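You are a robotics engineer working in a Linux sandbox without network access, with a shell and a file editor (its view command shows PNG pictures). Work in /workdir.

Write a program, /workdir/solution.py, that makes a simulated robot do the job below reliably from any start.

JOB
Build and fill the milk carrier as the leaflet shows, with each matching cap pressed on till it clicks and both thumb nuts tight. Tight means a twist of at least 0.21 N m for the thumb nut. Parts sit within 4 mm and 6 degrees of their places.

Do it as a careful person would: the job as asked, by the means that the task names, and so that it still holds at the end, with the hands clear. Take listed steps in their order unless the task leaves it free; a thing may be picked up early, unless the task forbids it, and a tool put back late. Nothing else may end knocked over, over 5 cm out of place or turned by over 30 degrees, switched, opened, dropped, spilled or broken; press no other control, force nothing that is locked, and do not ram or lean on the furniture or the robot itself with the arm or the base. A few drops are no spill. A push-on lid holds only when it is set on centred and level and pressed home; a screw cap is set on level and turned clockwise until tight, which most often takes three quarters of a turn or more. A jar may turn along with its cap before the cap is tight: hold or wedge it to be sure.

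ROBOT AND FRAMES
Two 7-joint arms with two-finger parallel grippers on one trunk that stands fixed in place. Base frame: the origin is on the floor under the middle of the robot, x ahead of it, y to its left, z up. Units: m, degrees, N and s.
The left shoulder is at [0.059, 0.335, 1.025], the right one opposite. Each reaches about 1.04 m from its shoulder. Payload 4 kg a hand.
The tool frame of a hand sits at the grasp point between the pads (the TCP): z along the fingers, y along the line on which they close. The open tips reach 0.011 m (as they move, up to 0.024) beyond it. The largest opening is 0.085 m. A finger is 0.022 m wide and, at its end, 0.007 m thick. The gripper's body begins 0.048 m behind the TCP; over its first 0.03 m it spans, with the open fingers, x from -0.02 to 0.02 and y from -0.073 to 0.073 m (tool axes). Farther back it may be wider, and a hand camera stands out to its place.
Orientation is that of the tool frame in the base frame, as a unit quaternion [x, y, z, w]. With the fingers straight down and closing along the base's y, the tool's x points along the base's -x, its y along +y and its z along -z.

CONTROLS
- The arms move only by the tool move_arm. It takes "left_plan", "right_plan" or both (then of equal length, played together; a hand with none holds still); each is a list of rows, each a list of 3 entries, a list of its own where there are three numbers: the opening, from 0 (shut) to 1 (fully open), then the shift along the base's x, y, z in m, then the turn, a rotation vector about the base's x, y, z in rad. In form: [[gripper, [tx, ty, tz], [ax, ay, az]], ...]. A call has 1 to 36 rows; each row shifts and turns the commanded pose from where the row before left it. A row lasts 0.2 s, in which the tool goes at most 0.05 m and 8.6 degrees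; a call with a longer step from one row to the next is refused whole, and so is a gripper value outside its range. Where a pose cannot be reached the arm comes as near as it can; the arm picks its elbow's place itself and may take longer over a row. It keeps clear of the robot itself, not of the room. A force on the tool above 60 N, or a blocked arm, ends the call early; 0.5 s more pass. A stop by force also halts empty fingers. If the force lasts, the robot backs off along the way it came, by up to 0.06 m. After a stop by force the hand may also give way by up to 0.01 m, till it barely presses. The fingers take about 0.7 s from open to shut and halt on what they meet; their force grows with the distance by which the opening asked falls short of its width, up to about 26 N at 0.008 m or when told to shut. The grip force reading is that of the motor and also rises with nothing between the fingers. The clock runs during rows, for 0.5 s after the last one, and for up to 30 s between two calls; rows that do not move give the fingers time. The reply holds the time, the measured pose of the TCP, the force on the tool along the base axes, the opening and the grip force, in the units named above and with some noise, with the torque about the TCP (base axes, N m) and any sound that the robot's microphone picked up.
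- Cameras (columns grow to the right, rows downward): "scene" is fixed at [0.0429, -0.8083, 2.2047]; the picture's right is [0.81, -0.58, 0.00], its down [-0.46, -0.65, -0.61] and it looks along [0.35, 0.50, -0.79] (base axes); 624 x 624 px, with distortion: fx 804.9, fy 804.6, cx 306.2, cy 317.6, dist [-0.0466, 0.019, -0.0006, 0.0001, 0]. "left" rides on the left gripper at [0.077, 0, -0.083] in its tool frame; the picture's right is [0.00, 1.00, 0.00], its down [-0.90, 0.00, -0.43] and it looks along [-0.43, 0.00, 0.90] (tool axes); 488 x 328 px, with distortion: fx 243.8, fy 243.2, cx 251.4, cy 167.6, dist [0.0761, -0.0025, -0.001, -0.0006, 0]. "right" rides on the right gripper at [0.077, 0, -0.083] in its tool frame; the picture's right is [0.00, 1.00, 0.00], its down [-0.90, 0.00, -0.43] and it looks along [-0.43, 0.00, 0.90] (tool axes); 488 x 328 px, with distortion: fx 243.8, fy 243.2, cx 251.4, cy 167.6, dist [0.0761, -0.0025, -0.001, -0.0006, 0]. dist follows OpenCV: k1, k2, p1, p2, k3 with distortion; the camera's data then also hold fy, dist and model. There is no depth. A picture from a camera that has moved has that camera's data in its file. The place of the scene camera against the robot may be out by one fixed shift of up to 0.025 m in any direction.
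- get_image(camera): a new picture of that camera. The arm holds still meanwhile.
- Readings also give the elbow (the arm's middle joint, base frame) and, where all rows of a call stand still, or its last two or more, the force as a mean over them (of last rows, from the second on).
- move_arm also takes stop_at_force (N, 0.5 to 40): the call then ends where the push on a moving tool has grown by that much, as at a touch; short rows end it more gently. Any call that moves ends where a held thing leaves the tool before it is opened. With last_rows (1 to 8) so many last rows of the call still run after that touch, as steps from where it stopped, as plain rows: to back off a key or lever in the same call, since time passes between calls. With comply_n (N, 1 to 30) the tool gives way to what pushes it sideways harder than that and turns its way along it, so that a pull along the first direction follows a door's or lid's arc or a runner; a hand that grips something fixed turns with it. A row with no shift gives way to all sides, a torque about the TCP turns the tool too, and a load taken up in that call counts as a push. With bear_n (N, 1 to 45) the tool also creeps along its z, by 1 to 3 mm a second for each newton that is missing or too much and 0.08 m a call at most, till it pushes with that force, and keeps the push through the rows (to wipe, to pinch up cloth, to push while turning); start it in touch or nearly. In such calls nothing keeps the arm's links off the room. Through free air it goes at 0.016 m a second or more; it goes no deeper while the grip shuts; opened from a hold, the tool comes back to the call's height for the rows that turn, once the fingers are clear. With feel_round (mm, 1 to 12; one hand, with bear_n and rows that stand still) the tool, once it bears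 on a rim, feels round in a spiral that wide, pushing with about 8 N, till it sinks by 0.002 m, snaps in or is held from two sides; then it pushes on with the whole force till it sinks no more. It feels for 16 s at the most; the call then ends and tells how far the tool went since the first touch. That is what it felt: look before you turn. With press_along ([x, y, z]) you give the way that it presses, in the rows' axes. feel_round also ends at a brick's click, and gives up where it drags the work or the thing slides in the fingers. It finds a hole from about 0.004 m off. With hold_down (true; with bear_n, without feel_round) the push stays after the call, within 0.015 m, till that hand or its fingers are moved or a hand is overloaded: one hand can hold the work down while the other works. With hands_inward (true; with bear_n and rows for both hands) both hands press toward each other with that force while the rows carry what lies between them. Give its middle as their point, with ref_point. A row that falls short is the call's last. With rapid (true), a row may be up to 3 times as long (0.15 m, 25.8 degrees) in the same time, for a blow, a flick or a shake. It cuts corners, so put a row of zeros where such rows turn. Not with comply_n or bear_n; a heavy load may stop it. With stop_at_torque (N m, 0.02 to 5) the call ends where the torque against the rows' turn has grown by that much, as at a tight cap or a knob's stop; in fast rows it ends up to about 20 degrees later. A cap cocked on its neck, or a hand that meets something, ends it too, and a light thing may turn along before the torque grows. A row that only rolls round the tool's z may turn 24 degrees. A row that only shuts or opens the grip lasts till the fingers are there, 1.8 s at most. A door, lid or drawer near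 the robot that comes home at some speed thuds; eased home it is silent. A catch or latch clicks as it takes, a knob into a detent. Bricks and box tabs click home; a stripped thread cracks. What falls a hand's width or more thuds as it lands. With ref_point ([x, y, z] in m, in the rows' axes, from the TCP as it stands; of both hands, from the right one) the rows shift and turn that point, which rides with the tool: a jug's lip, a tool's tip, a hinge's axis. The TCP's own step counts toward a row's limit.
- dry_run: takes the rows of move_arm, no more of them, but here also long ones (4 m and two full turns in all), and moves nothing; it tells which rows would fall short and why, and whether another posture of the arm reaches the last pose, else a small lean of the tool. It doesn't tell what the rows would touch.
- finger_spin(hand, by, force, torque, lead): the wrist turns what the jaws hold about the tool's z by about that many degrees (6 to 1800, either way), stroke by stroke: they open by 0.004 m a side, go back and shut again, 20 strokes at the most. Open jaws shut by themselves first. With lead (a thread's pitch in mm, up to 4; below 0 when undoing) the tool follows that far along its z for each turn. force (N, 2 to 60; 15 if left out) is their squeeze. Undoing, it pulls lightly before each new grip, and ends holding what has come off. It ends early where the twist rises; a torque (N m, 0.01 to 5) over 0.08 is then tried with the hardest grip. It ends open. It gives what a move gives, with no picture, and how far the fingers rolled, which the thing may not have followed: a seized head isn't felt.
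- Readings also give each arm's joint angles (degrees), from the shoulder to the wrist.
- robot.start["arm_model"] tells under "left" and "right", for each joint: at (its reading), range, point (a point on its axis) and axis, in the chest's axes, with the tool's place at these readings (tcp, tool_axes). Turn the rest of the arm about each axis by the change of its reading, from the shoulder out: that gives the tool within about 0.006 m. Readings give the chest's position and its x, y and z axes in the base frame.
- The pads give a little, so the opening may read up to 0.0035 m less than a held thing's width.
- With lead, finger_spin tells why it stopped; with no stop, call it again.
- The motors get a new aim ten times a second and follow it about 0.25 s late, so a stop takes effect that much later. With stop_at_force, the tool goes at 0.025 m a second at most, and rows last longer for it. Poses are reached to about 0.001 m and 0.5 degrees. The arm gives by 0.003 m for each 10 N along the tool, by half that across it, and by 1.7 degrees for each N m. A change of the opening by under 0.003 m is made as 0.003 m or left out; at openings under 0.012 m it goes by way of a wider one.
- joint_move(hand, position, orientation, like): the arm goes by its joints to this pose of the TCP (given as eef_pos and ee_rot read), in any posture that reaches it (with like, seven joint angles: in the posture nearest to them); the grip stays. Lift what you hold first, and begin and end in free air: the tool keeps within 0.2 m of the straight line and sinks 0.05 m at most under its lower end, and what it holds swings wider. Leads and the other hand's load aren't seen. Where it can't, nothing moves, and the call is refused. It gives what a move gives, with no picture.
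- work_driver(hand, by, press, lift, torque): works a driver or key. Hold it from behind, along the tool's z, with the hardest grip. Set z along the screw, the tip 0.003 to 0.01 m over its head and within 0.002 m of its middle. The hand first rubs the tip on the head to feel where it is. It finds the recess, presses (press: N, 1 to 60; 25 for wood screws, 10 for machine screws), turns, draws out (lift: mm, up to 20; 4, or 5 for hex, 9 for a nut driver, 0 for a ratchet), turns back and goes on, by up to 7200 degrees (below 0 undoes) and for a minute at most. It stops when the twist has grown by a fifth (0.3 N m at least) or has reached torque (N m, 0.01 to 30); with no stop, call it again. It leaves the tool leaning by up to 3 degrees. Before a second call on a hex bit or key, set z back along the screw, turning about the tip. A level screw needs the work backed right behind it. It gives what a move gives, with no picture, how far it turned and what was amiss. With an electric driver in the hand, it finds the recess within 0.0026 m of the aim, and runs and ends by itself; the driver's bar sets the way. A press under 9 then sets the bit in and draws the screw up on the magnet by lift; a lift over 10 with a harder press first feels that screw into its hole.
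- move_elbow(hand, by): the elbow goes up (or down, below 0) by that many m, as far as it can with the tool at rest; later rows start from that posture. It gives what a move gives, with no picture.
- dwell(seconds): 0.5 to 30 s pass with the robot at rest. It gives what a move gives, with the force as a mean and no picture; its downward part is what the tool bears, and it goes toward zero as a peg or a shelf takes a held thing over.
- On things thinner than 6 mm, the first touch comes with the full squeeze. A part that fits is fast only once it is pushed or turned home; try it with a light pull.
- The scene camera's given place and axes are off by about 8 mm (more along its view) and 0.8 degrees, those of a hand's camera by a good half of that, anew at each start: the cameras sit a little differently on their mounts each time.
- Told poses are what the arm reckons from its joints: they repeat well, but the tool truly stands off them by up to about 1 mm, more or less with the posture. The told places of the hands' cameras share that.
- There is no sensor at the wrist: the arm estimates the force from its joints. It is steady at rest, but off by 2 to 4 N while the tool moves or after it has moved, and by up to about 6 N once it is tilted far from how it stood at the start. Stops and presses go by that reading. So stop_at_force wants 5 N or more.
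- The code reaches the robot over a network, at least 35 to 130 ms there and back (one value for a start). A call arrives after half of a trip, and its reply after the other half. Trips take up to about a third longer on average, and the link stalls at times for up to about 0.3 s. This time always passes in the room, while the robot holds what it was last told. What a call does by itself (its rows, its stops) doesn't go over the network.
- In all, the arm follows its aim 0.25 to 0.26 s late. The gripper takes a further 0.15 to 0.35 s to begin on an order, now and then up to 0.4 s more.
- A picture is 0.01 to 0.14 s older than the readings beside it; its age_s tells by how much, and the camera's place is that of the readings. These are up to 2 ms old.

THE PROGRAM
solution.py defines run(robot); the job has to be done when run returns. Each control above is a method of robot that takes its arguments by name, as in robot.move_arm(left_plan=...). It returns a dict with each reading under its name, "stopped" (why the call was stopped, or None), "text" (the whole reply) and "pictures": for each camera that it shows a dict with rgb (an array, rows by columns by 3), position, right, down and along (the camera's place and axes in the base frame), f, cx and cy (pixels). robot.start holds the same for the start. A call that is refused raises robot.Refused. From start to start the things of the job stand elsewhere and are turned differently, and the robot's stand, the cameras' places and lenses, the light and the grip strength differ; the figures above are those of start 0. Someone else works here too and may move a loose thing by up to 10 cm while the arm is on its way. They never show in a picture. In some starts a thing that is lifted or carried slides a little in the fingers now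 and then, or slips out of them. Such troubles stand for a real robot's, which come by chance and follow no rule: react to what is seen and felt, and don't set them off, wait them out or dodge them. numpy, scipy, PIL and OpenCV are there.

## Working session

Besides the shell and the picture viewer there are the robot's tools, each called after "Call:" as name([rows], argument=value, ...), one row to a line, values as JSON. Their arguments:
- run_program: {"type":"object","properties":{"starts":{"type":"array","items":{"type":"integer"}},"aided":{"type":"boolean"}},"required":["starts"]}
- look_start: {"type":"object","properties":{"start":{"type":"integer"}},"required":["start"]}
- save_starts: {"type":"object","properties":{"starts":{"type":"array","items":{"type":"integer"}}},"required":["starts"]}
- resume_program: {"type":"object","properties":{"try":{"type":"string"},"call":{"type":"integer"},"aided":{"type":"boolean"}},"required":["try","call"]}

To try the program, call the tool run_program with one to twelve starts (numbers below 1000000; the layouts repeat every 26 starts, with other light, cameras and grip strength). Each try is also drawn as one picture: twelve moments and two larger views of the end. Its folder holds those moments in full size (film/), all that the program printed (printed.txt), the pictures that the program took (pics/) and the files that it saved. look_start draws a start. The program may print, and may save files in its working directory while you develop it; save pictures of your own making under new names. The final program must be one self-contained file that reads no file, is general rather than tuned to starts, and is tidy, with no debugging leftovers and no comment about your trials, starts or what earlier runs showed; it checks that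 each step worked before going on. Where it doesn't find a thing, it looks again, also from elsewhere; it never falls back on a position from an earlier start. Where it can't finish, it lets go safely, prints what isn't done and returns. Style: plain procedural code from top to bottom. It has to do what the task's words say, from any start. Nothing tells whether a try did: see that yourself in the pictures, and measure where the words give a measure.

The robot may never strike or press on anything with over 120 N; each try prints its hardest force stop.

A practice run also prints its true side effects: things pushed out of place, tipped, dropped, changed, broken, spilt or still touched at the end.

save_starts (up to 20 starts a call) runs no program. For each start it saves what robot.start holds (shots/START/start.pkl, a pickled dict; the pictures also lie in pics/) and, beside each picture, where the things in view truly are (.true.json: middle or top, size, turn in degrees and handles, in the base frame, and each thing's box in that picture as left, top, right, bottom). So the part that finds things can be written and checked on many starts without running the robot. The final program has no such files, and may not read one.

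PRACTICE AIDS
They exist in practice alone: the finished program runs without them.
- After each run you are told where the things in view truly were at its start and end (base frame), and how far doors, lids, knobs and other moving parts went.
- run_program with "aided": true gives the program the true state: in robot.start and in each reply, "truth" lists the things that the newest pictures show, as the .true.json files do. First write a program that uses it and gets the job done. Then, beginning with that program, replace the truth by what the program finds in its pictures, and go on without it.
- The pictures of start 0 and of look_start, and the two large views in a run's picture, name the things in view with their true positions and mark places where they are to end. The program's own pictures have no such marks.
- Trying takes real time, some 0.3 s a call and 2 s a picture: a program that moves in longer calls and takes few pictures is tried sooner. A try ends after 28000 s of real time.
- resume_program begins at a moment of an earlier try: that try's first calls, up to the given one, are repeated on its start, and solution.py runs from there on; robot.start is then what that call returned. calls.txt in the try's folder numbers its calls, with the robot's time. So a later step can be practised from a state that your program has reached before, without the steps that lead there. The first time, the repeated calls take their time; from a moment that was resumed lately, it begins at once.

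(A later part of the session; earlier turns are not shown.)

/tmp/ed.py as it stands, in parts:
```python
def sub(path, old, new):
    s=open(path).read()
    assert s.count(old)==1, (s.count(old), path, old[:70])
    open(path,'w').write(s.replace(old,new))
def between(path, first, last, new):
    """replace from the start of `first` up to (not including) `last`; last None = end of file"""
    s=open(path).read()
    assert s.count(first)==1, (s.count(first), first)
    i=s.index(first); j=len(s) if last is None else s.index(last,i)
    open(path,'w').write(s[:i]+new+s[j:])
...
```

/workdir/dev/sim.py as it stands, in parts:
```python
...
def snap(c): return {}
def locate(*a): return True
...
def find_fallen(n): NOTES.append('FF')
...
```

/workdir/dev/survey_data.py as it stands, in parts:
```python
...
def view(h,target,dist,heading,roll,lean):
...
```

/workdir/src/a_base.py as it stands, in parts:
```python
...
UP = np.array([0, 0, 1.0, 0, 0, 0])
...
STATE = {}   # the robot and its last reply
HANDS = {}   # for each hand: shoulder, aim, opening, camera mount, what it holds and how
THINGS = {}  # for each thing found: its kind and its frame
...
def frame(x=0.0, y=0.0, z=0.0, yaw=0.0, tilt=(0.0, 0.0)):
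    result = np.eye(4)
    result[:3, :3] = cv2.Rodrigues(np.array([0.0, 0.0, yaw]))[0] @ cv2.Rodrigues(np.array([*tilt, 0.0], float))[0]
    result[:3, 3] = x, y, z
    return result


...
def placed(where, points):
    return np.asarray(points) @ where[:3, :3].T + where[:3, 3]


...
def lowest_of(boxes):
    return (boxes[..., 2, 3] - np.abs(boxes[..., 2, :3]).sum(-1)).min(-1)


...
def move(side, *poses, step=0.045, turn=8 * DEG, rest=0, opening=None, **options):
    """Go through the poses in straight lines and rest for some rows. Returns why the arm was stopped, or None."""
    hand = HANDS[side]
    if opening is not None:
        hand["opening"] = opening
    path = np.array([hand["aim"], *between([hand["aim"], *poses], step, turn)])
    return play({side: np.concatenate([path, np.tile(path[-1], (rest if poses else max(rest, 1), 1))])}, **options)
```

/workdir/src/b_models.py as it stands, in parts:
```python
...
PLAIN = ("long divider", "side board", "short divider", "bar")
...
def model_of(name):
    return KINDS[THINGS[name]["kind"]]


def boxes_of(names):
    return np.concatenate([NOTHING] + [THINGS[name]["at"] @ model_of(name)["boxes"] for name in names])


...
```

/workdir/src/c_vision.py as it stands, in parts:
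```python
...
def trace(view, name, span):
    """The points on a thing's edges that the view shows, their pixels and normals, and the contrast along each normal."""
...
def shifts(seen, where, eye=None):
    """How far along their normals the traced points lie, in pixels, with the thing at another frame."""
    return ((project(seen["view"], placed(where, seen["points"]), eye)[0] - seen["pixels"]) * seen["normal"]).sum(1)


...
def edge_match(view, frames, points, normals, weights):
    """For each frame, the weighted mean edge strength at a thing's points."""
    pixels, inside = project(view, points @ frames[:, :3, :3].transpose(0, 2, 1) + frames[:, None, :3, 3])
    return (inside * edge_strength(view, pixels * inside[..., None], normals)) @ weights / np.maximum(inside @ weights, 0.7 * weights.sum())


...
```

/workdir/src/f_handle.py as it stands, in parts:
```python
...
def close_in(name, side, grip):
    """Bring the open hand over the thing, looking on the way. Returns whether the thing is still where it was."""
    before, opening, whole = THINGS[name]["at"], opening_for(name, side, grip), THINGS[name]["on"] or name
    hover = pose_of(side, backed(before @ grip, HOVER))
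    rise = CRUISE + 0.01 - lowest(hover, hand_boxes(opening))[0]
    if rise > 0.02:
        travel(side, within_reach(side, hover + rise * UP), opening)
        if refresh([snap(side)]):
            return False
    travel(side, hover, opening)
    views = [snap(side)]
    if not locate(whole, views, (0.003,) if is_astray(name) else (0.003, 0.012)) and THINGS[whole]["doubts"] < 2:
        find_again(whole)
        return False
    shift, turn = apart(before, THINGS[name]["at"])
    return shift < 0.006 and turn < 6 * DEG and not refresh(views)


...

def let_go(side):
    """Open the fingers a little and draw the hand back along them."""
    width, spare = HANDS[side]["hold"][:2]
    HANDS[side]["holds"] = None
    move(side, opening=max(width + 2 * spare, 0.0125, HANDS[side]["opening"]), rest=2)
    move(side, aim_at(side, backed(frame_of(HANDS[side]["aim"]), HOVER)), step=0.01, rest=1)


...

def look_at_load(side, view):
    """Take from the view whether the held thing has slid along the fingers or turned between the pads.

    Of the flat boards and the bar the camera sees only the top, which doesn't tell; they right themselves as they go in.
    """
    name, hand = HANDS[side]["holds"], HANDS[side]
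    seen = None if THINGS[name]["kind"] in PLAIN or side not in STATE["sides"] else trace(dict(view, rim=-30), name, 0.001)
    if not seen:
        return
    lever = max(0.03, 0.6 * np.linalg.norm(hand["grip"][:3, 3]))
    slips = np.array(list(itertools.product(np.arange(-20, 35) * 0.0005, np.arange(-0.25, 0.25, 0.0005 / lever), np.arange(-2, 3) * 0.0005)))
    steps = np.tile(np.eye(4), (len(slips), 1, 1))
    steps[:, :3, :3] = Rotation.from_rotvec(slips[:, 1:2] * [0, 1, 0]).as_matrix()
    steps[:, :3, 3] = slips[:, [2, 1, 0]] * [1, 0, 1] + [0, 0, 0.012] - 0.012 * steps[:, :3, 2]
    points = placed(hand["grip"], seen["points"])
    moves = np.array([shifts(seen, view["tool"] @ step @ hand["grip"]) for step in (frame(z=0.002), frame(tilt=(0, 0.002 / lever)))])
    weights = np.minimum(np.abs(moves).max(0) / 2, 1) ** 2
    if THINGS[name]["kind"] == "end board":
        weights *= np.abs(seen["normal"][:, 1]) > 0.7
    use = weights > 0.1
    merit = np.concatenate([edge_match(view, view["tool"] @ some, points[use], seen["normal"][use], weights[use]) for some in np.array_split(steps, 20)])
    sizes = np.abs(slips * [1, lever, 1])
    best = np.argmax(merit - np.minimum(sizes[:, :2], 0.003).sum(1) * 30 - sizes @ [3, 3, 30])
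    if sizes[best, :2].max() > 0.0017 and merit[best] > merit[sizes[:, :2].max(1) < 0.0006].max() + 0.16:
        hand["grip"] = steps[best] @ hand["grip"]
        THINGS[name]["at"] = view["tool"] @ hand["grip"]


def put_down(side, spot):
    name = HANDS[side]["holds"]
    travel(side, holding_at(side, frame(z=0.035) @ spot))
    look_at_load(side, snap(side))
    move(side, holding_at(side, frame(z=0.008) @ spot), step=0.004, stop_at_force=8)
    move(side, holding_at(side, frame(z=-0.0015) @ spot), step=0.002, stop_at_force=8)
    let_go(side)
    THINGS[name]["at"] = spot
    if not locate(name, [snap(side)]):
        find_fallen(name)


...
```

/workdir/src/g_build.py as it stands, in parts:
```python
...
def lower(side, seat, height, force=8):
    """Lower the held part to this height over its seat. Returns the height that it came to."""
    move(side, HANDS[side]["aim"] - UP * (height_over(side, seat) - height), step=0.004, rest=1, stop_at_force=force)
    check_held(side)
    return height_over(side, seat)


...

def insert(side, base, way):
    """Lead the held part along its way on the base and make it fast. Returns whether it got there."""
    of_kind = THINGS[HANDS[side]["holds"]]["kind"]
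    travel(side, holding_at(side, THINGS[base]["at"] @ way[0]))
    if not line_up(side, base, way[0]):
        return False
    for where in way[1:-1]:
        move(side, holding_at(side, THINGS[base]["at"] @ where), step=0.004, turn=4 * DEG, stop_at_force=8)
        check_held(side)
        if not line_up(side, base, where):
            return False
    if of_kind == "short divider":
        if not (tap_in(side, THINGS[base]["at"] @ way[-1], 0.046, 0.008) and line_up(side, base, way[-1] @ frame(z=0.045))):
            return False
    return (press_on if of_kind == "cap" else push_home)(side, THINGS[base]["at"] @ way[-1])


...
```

```bash
cd /workdir
python3 - <<'EOF'
exec(open('/workdir/dev/ed.py').read())
between(F, "def look_at_load(side, view):", "def put_down(side, spot):", '''def look_at_load(side, view, ground=None):
    """Take from the view whether the held thing has slid along the fingers or turned between the pads.

    Of the flat boards and the bar the camera sees only the top, which doesn't tell; they right themselves as they go in.
    Of an end board it tells enough only if the board is known to touch the ground at this height.
    """
    name, hand = HANDS[side]["holds"], HANDS[side]
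    telling = side in STATE["sides"] and (ground or THINGS[name]["kind"] not in (*PLAIN, "end board"))
    seen = telling and trace(dict(view, rim=-30), name, 0.001)
    if not seen:
        return
    lever = max(0.03, 0.6 * np.linalg.norm(hand["grip"][:3, 3]))
    slips = np.array(list(itertools.product(np.arange(-24, 40) * 0.0005, np.arange(-0.25, 0.25, 0.0005 / lever), np.arange(-2, 3) * 0.0005)))
    steps = np.tile(np.eye(4), (len(slips), 1, 1))
    steps[:, :3, :3] = Rotation.from_rotvec(slips[:, 1:2] * [0, 1, 0]).as_matrix()
    steps[:, :3, 3] = slips[:, [2, 1, 0]] * [1, 0, 1] + [0, 0, 0.012] - 0.012 * steps[:, :3, 2]
    points = placed(hand["grip"], seen["points"])
    moves = np.array([shifts(seen, view["tool"] @ step @ hand["grip"]) for step in (frame(z=0.002), frame(tilt=(0, 0.002 / lever)))])
    weights = np.minimum(np.abs(moves).max(0) / 2, 1) ** 2 * (np.abs(seen["normal"][:, 1]) > 0.7 if ground else 1)
    use = weights > 0.1
    merit = np.concatenate([edge_match(view, view["tool"] @ some, points[use], seen["normal"][use], weights[use]) for some in np.array_split(steps, 20)])
    if ground:
        boxes = (view["tool"] @ steps @ hand["grip"])[:, None] @ model_of(name)["boxes"]
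        risen = boxes[:, 0, 2, 3] - boxes_of([name])[0, 2, 3]
        merit -= 200 * np.maximum(np.abs(lowest_of(boxes) - ground) - 0.0008, 0) + 60 * np.maximum(np.maximum(risen, -slips[:, 0]) - 0.0008, 0)
    sizes = np.abs(slips * [1, lever, 1])
    best = np.argmax(merit - np.minimum(sizes[:, :2], 0.003).sum(1) * 30 - sizes @ [3, 3, 30])
    if sizes[best, :2].max() > 0.0017 and merit[best] > merit[sizes[:, :2].max(1) < 0.0006].max() + 0.16:
        hand["grip"] = steps[best] @ hand["grip"]
        THINGS[name]["at"] = view["tool"] @ hand["grip"]


''')
sub(F, '''    let_go(side)
    THINGS[name]["at"] = spot
    if not locate(name, [snap(side)]):
        find_fallen(name)''', '''    doubtful = THINGS[name]["kind"] == "end board" or THINGS[name]["at"][2, 3] > spot[2, 3] + 0.004
    let_go(side)
    THINGS[name]["at"] = spot
    if doubtful or not locate(name, [snap(side)]):
        find_fallen(name)''')
sub(G, '''def insert(side, base, way):''', '''def sound(side):
    """Touch the carrier's floor with the held end board, to learn how it hangs in the fingers."""
    floor = THINGS["floor"]["at"]
    lower(side, floor, 0.0)
    look_at_load(side, snap(side), floor[2, 3])
    move(side, HANDS[side]["aim"] + 0.014 * UP, step=0.005)


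def insert(side, base, way):''')
sub(G, '''        return False
    for where in way[1:-1]:''', '''        return False
    if of_kind == "end board":
        sound(side)
    for where in way[1:-1]:''')
EOF
grep -n "def between" -A8 dev/ed.py; cat dev/ed.py; grep -n "def put_down" -B3 -A16 src/f_handle.py
```

```text
5:def between(path, first, last, new):
6-    """replace from the start of `first` up to (not including) `last`; last None = end of file"""
7-    s=open(path).read()
8-    assert s.count(first)==1, (s.count(first), first)
9-    i=s.index(first); j=len(s) if last is None else s.index(last,i)
10-    open(path,'w').write(s[:i]+new+s[j:])
11-A,B,C,D,E,F,G=['/workdir/src/'+n+'.py' for n in 'a_base b_models c_vision d_plan e_look f_handle g_build'.split()]
def sub(path, old, new):
    s=open(path).read()
    assert s.count(old)==1, (s.count(old), path, old[:70])
    open(path,'w').write(s.replace(old,new))
def between(path, first, last, new):
    """replace from the start of `first` up to (not including) `last`; last None = end of file"""
    s=open(path).read()
    assert s.count(first)==1, (s.count(first), first)
    i=s.index(first); j=len(s) if last is None else s.index(last,i)
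    open(path,'w').write(s[:i]+new+s[j:])
A,B,C,D,E,F,G=['/workdir/src/'+n+'.py' for n in 'a_base b_models c_vision d_plan e_look f_handle g_build'.split()]
141-        THINGS[name]["at"] = view["tool"] @ hand["grip"]
142-
143-
144:def put_down(side, spot):
145-    name = HANDS[side]["holds"]
146-    travel(side, holding_at(side, frame(z=0.035) @ spot))
147-    look_at_load(side, snap(side))
148-    move(side, holding_at(side, frame(z=0.008) @ spot), step=0.004, stop_at_force=8)
149-    move(side, holding_at(side, frame(z=-0.0015) @ spot), step=0.002, stop_at_force=8)
150-    doubtful = THINGS[name]["kind"] == "end board" or THINGS[name]["at"][2, 3] > spot[2, 3] + 0.004
151-    let_go(side)
152-    THINGS[name]["at"] = spot
153-    if doubtful or not locate(name, [snap(side)]):
154-        find_fallen(name)
155-
156-
157-def ease_off(side):
158-    """Lower the held thing until it rests on something, and let it go."""
159-    move(side, HANDS[side]["aim"] + UP * (TABLE - HANDS[side]["aim"][2]), step=0.004, stop_at_force=8)
160-    let_go(side)
```

```bash
cd /workdir && ls && wc -l src/*.py dev/*.py && cat dev/hooks.py && cat dev/wrapper.py
```

```text
bak
dev
pics
runs
shots
solution.py
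src
start0
   336 src/a_base.py
   238 src/b_models.py
   331 src/c_vision.py
   260 src/c_wvision2.py
   320 src/d_plan.py
   318 src/e_look.py
   438 src/f_handle.py
   262 src/g_build.py
    11 dev/b1.py
    16 dev/b2.py
    36 dev/b3.py
     5 dev/b4.py
    13 dev/c1.py
    29 dev/c2.py
     5 dev/data.py
     6 dev/e1.py
     4 dev/e10.py
    14 dev/e11.py
    16 dev/e12.py
    11 dev/e13.py
     7 dev/e14.py
    18 dev/e15.py
     7 dev/e16.py
    25 dev/e17.py
    11 dev/e18.py
    28 dev/e19.py
    14 dev/e2.py
     7 dev/e20.py
    16 dev/e21.py
    11 dev/e22.py
    16 dev/e23.py
    19 dev/e24.py
    18 dev/e25.py
    10 dev/e26.py
     9 dev/e27.py
    11 dev/e28.py
     4 dev/e29.py
    24 dev/e3.py
    29 dev/e4.py
     9 dev/e5.py
    24 dev/e6.py
    21 dev/e7.py
    23 dev/e8.py
    14 dev/e9.py
    11 dev/ed.py
    10 dev/f2.py
    11 dev/f3.py
    21 dev/fd.py
    18 dev/fe.py
    35 dev/feas.py
    42 dev/fit.py
     4 dev/head.py
   128 dev/hooks.py
    18 dev/inject.py
    75 dev/lib.py
     8 dev/make.py
    18 dev/mont.py
    22 dev/off.py
     7 dev/ov.py
    25 dev/p1.py
    33 dev/p2.py
     6 dev/raw.py
    22 dev/routes.py
    14 dev/sets.py
     9 dev/show.py
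    92 dev/sim.py
    33 dev/sim3.py
    27 dev/slid.py
    46 dev/survey_data.py
    32 dev/t1.py
    34 dev/t2.py
    21 dev/t3.py
    30 dev/vis.py
    12 dev/wrapper.py
    21 dev/x1.py
    34 dev/x2.py
     6 dev/x3.py
    30 dev/x4.py
  3999 total
# development hooks, exec'd after src in the same namespace
import time,pickle,os,sys,traceback
np.set_printoptions(precision=4,suppress=True,linewidth=200)
LOG=open('log.txt','w',buffering=1)
MINWALL=[9];CALLS=[0];PICS=[0];VIEWS=[]
def log(*a): print(f"[{CALLS[0]} t{STATE['reply'].get('clock',0):.0f} p{PICS[0]}]",*a,file=LOG)
def r3(x,n=1): return np.round(np.asarray(x,float),n).tolist()
def fr(f): return f"{r3(f[:3,3]*1000)} rot{r3(Rotation.from_matrix(f[:3,:3]).as_rotvec()/DEG)}"
class Spy:
    def __init__(s,r): s._r=r;s.start=r.start;s.Refused=r.Refused
    def __getattr__(s,n):
        f=getattr(s._r,n)
        def g(**k):
            t=time.time();rep=f(**k);CALLS[0]+=1
            if n=='get_image': PICS[0]+=1
            elif n=='dry_run': pass
            else:
                opts={a:b for a,b in k.items() if 'plan' not in a};sides=[h for h in SIDES if h+'_plan' in k or k.get('hand')==h]
                extra={a:b for a,b in rep.items() if not a.startswith(('left','right','chest')) and a not in('text','pictures','truth','clock','stopped')}
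                for h in sides:
                    w=''
                    if 'table' in THINGS: w=-placed(np.linalg.inv(THINGS['table']['at']),rep[h+'_elbow'])[1];MINWALL[0]=min(MINWALL[0],w);w=f"wall {w:.2f}"
                    print(f"   [{CALLS[0]} t{rep['clock']:.0f}] {n} {h} {len(k.get(h+'_plan',[]))} {opts} pos{r3(np.array(rep[h+'_eef_pos'])*1000)} F{r3(rep[h+'_ft_force'])} op{rep[h+'_opening']*1000:.1f} j{[round(a) for a in rep[h+'_joint angles']]} ez{rep[h+'_elbow'][2]:.2f} {w} {(rep['stopped'] or '')[:75]} {({a:b for a,b in extra.items() if not a.startswith('stopped')}) or ''}",file=LOG)
            if 'truth' in rep: STATE['truth']=rep['truth']
            return rep
        return g
def overlay(v,names=None,z=2):
    im=cv2.resize(np.clip(v['image'][:,:,::-1]*1.2,0,255).astype(np.uint8),None,fx=z,fy=z,interpolation=cv2.INTER_CUBIC)
    for n in names or THINGS:
        s=trace(v,n,0.001)
        if not s: continue
        pl,w=peaks(s,np.zeros(len(s['pixels'])),1.5)
        for p,a,b in zip(s['pixels'],pl,w):
            cv2.circle(im,tuple((((p+.5)*z-.5)*16).astype(int).tolist()),14,(0,255,0) if b>.3 and abs(a)<.8 else (255,0,255),-1,cv2.LINE_AA,4)
    return im
def state(full=False):
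    import copy
    return copy.deepcopy({'things':THINGS,'hands':{s:dict(h,hold=h['hold'] and tuple(h['hold'])) for s,h in HANDS.items()},'state':{k:v for k,v in STATE.items() if k not in('robot','reply') and (full or k!='survey')},'calls':CALLS[0],'pics':PICS[0]})
def checkpoint(tag=''):
    os.makedirs('ck',exist_ok=True);pickle.dump(state(True),open(f'ck/{CALLS[0]}.pkl','wb'));log('CHECKPOINT',CALLS[0],tag)
def restore(robot,path):
    c=pickle.load(open(path,'rb'));STATE.clear();STATE.update(c['state'],robot=robot,reply=robot.start);THINGS.clear();THINGS.update(c['things']);HANDS.update({s:dict(h,hold=h.get('hold') and Hold(*h['hold'])) for s,h in c['hands'].items()});CALLS[0]=c['calls'];PICS[0]=c['pics'];STATE.setdefault('misses',0);[t.setdefault('doubts',0) for t in THINGS.values()]
_snap=snap
def snap(camera):
    v=_snap(camera);v['n']=PICS[0];os.makedirs('v',exist_ok=True)
    pickle.dump((dict(v,image=v['image'].astype(np.uint8)),state()),open(f"v/{PICS[0]}.pkl",'wb'));return v
def wrap(name,before=None,after=None):
    if name not in globals(): return
    f=globals()[name]
    def g(*a,**k):
        c=before(*a,**k) if before else None;t=time.process_time()
        r=f(*a,**k)
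        if after: after(r,c,time.process_time()-t,*a,**k)
        return r
    globals()[name]=g
def _al(r,c,t,name,views,span,*a,**k):
    if a and len(a[0])==1: return
    if name!='trial' and len(views)<4 and STATE.get('ceiling')==CRUISE: log('align',name,[v.get('n') for v in views],span,'share %.2f'%r[0],'sig',r3(r[1]*1000,2),'d',fr(np.linalg.inv(c)@THINGS[name]['at']))
wrap('align',lambda name,*a,**k:THINGS[name]['at'].copy(),_al)
wrap('search',None,lambda r,c,t,k,n,*a,**kw:log('search',k,n,[r3(w[:2,3]*1000,0) for w in r],'%.1fs'%t))
wrap('plan',None,lambda r,c,t,n,*a,**kw:CPU.update(plan=CPU.get('plan',0)+t))
STATE.setdefault('misses',0)
CPU={}
wrap('take',lambda n,r:log('TAKE',n,r['side'],round(r['merit']*1000,1),'grip',fr(r['grip']),'to',fr(r['way'][-1]) if 'way' in r else 'pass'),lambda r,*a:log('took',r))
wrap('set_aside',lambda n,*a,**k:log('SET ASIDE',n),lambda *a,**k:checkpoint_here('aside'))
wrap('find_again',lambda n,*a:log('FIND AGAIN',n))
wrap('shift_floor',lambda g:log('SLIDE',fr(g)))
wrap('route',None,lambda r,c,t,*a:log('route %.1fs'%t) if t>1.5 else 0)
wrap('calibrate',None,lambda r,c,t,*a:log('mounts',[r3(HANDS[s]['mount']*1000) for s in SIDES]))
def truth_errors():
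    out=[]
    for t in STATE.get('truth',STATE['robot'].start.get('truth',[])):
        for key,k in (('floor','floor'),('end b','end board'),('side b','side board'),('long','long divider'),('short','short divider'),('block','block'),('bottle','bottle'),('bar','bar'),('nut','nut')):
            if key in t['name']:
                c=[(placed(T['at'],[0,0.003 if k=='end board' else 0,0])[:2]-t['centre'][:2])*1000 for T in THINGS.values() if T['kind']==k]
                out.append(round(float(min(np.linalg.norm(c,axis=1))),1) if c else None)
    return out

def checkpoint_here(tag=''):
    take_reply(STATE['robot'].dwell(seconds=0.5));checkpoint(tag)
def guarded(f,*a):
    try: f(*a);return True
    except Exception:
        print('CRASH',traceback.format_exc()[-80:]);open("trace.txt","a").write(traceback.format_exc())
        try: checkpoint_here('failed');snap('scene')
        except Exception: pass
wrap('seat_part',lambda k,s,*a:log('SEAT',k,fr(s)),lambda r,c,t,k,*a:checkpoint_here('seated '+k))
wrap('lower',None,lambda r,c,t,side,seat,*a:log('part',fr(np.linalg.inv(seat)@held_at(side))))
wrap('steer',None,lambda r,c,t,side,w:log('steered',fr(np.linalg.inv(w)@held_at(side))))

def _ll(r,c,t,side,view):
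    d=np.linalg.inv(c)@HANDS[side]['grip']
    if np.abs(d-np.eye(4)).max()>1e-6: log('SLID',HANDS[side]['holds'],fr(d))
wrap('look_at_load',lambda side,v:HANDS[side]['grip'].copy(),_ll)

def _rec(name,side):
    log('DROPPED',name,fr(THINGS[name]['at']),'floor',fr(THINGS['floor']['at']),STATE['reply'].get('heard'));print('DROP',name,CALLS[0],'z',round((THINGS[name]['at'][2,3]-TABLE)*1000));checkpoint_here('dropped');snap('scene')
wrap('recover',_rec)
wrap('withdraw',lambda *a:(log('WITHDRAW'),print('WD',CALLS[0])))
wrap('find_again',lambda n,*a:print('FA',n,CALLS[0]))
MERIT=[0]
wrap('likeliest',None,lambda r,*a:MERIT.__setitem__(0,r[1]))
def _lf(r,c,t,n,m,rad):
    log('LOOKED',n,r,'merit %.2f'%MERIT[0],fr(THINGS[n]['at']),'views',c+1,PICS[0],'%.0fs'%t);pickle.dump((n,c+1,PICS[0],m,None),open(f'set{c+1}.pkl','wb'))
    at=THINGS[n]['at'];print('LF',n,CALLS[0],'%.2f'%MERIT[0],f"tilt{np.degrees(np.arccos(np.clip(at[2,2],-1,1))):.0f} z{(lowest_of(boxes_of([n]))-TABLE)*1000:.0f}" if r else 'none')
wrap('look_for',lambda *a:PICS[0],_lf)
wrap('hand_over',lambda n,t:log('HAND OVER',n,t['side'],'at',fr(t['meeting']),'grip',fr(t['grip'])),lambda r,c,t,n,*a:(log('handed',r),print('HO',r,CALLS[0])))
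wrap('plan_aside',None,lambda r,c,t,n,*a:log('plan aside',n,[g['side'] for g in r[0]],'%.0fs'%t))
wrap('close_on',None,lambda r,*a:r or print('MISS',CALLS[0]))
def crashlog(name):
    f=globals()[name]
    def g(*a):
        try: return f(*a)
        except Trouble: raise
        except Exception as e:
            if type(e).__name__!='Enough': print('CRASH',CALLS[0],repr(e)[:90]);open('trace.txt','a').write(traceback.format_exc());checkpoint('crash')
            raise
    globals()[name]=g
for _n in ('survey','make_room','build','clear_hands','complete'): crashlog(_n)
wrap('put_down',lambda s,w:log('PUT DOWN',fr(w)))
wrap('survey',None,lambda *a:checkpoint_here('survey'))
wrap('make_room',None,lambda *a:checkpoint_here('room'))
wrap('tighten',None,lambda r,c,t,n:log('TIGHT',n))
def _tr(s,*a):
    Exception.__init__(s,*a)
    if type(s) in (Trouble,Blocked):
        print('TROUBLE',CALLS[0],str(a[0])[:70]);log('TROUBLE',a[0]);open('trace.txt','a').write(''.join(traceback.format_stack()[-14:]));checkpoint('trouble')
Trouble.__init__=_tr
_run=run
def run(robot):
    robot=Spy(robot)
    if robot.start.get('clock',0)>1:
        begin(robot);restore(robot,open('/workdir/dev/resume.txt').read().strip());globals()['begin']=lambda r:None
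        STATE.setdefault('clicks',0);STATE.setdefault('wall',THINGS['table']['at'])
        _ch=clear_hands
        def first(): globals()['clear_hands']=_ch
        globals()['clear_hands']=first
        if len(members('floor'))>1: globals()['make_room']=lambda:None
    guarded(_run,robot)
    print(CALLS,PICS,round(time.process_time()),'wall',round(MINWALL[0],2))
```

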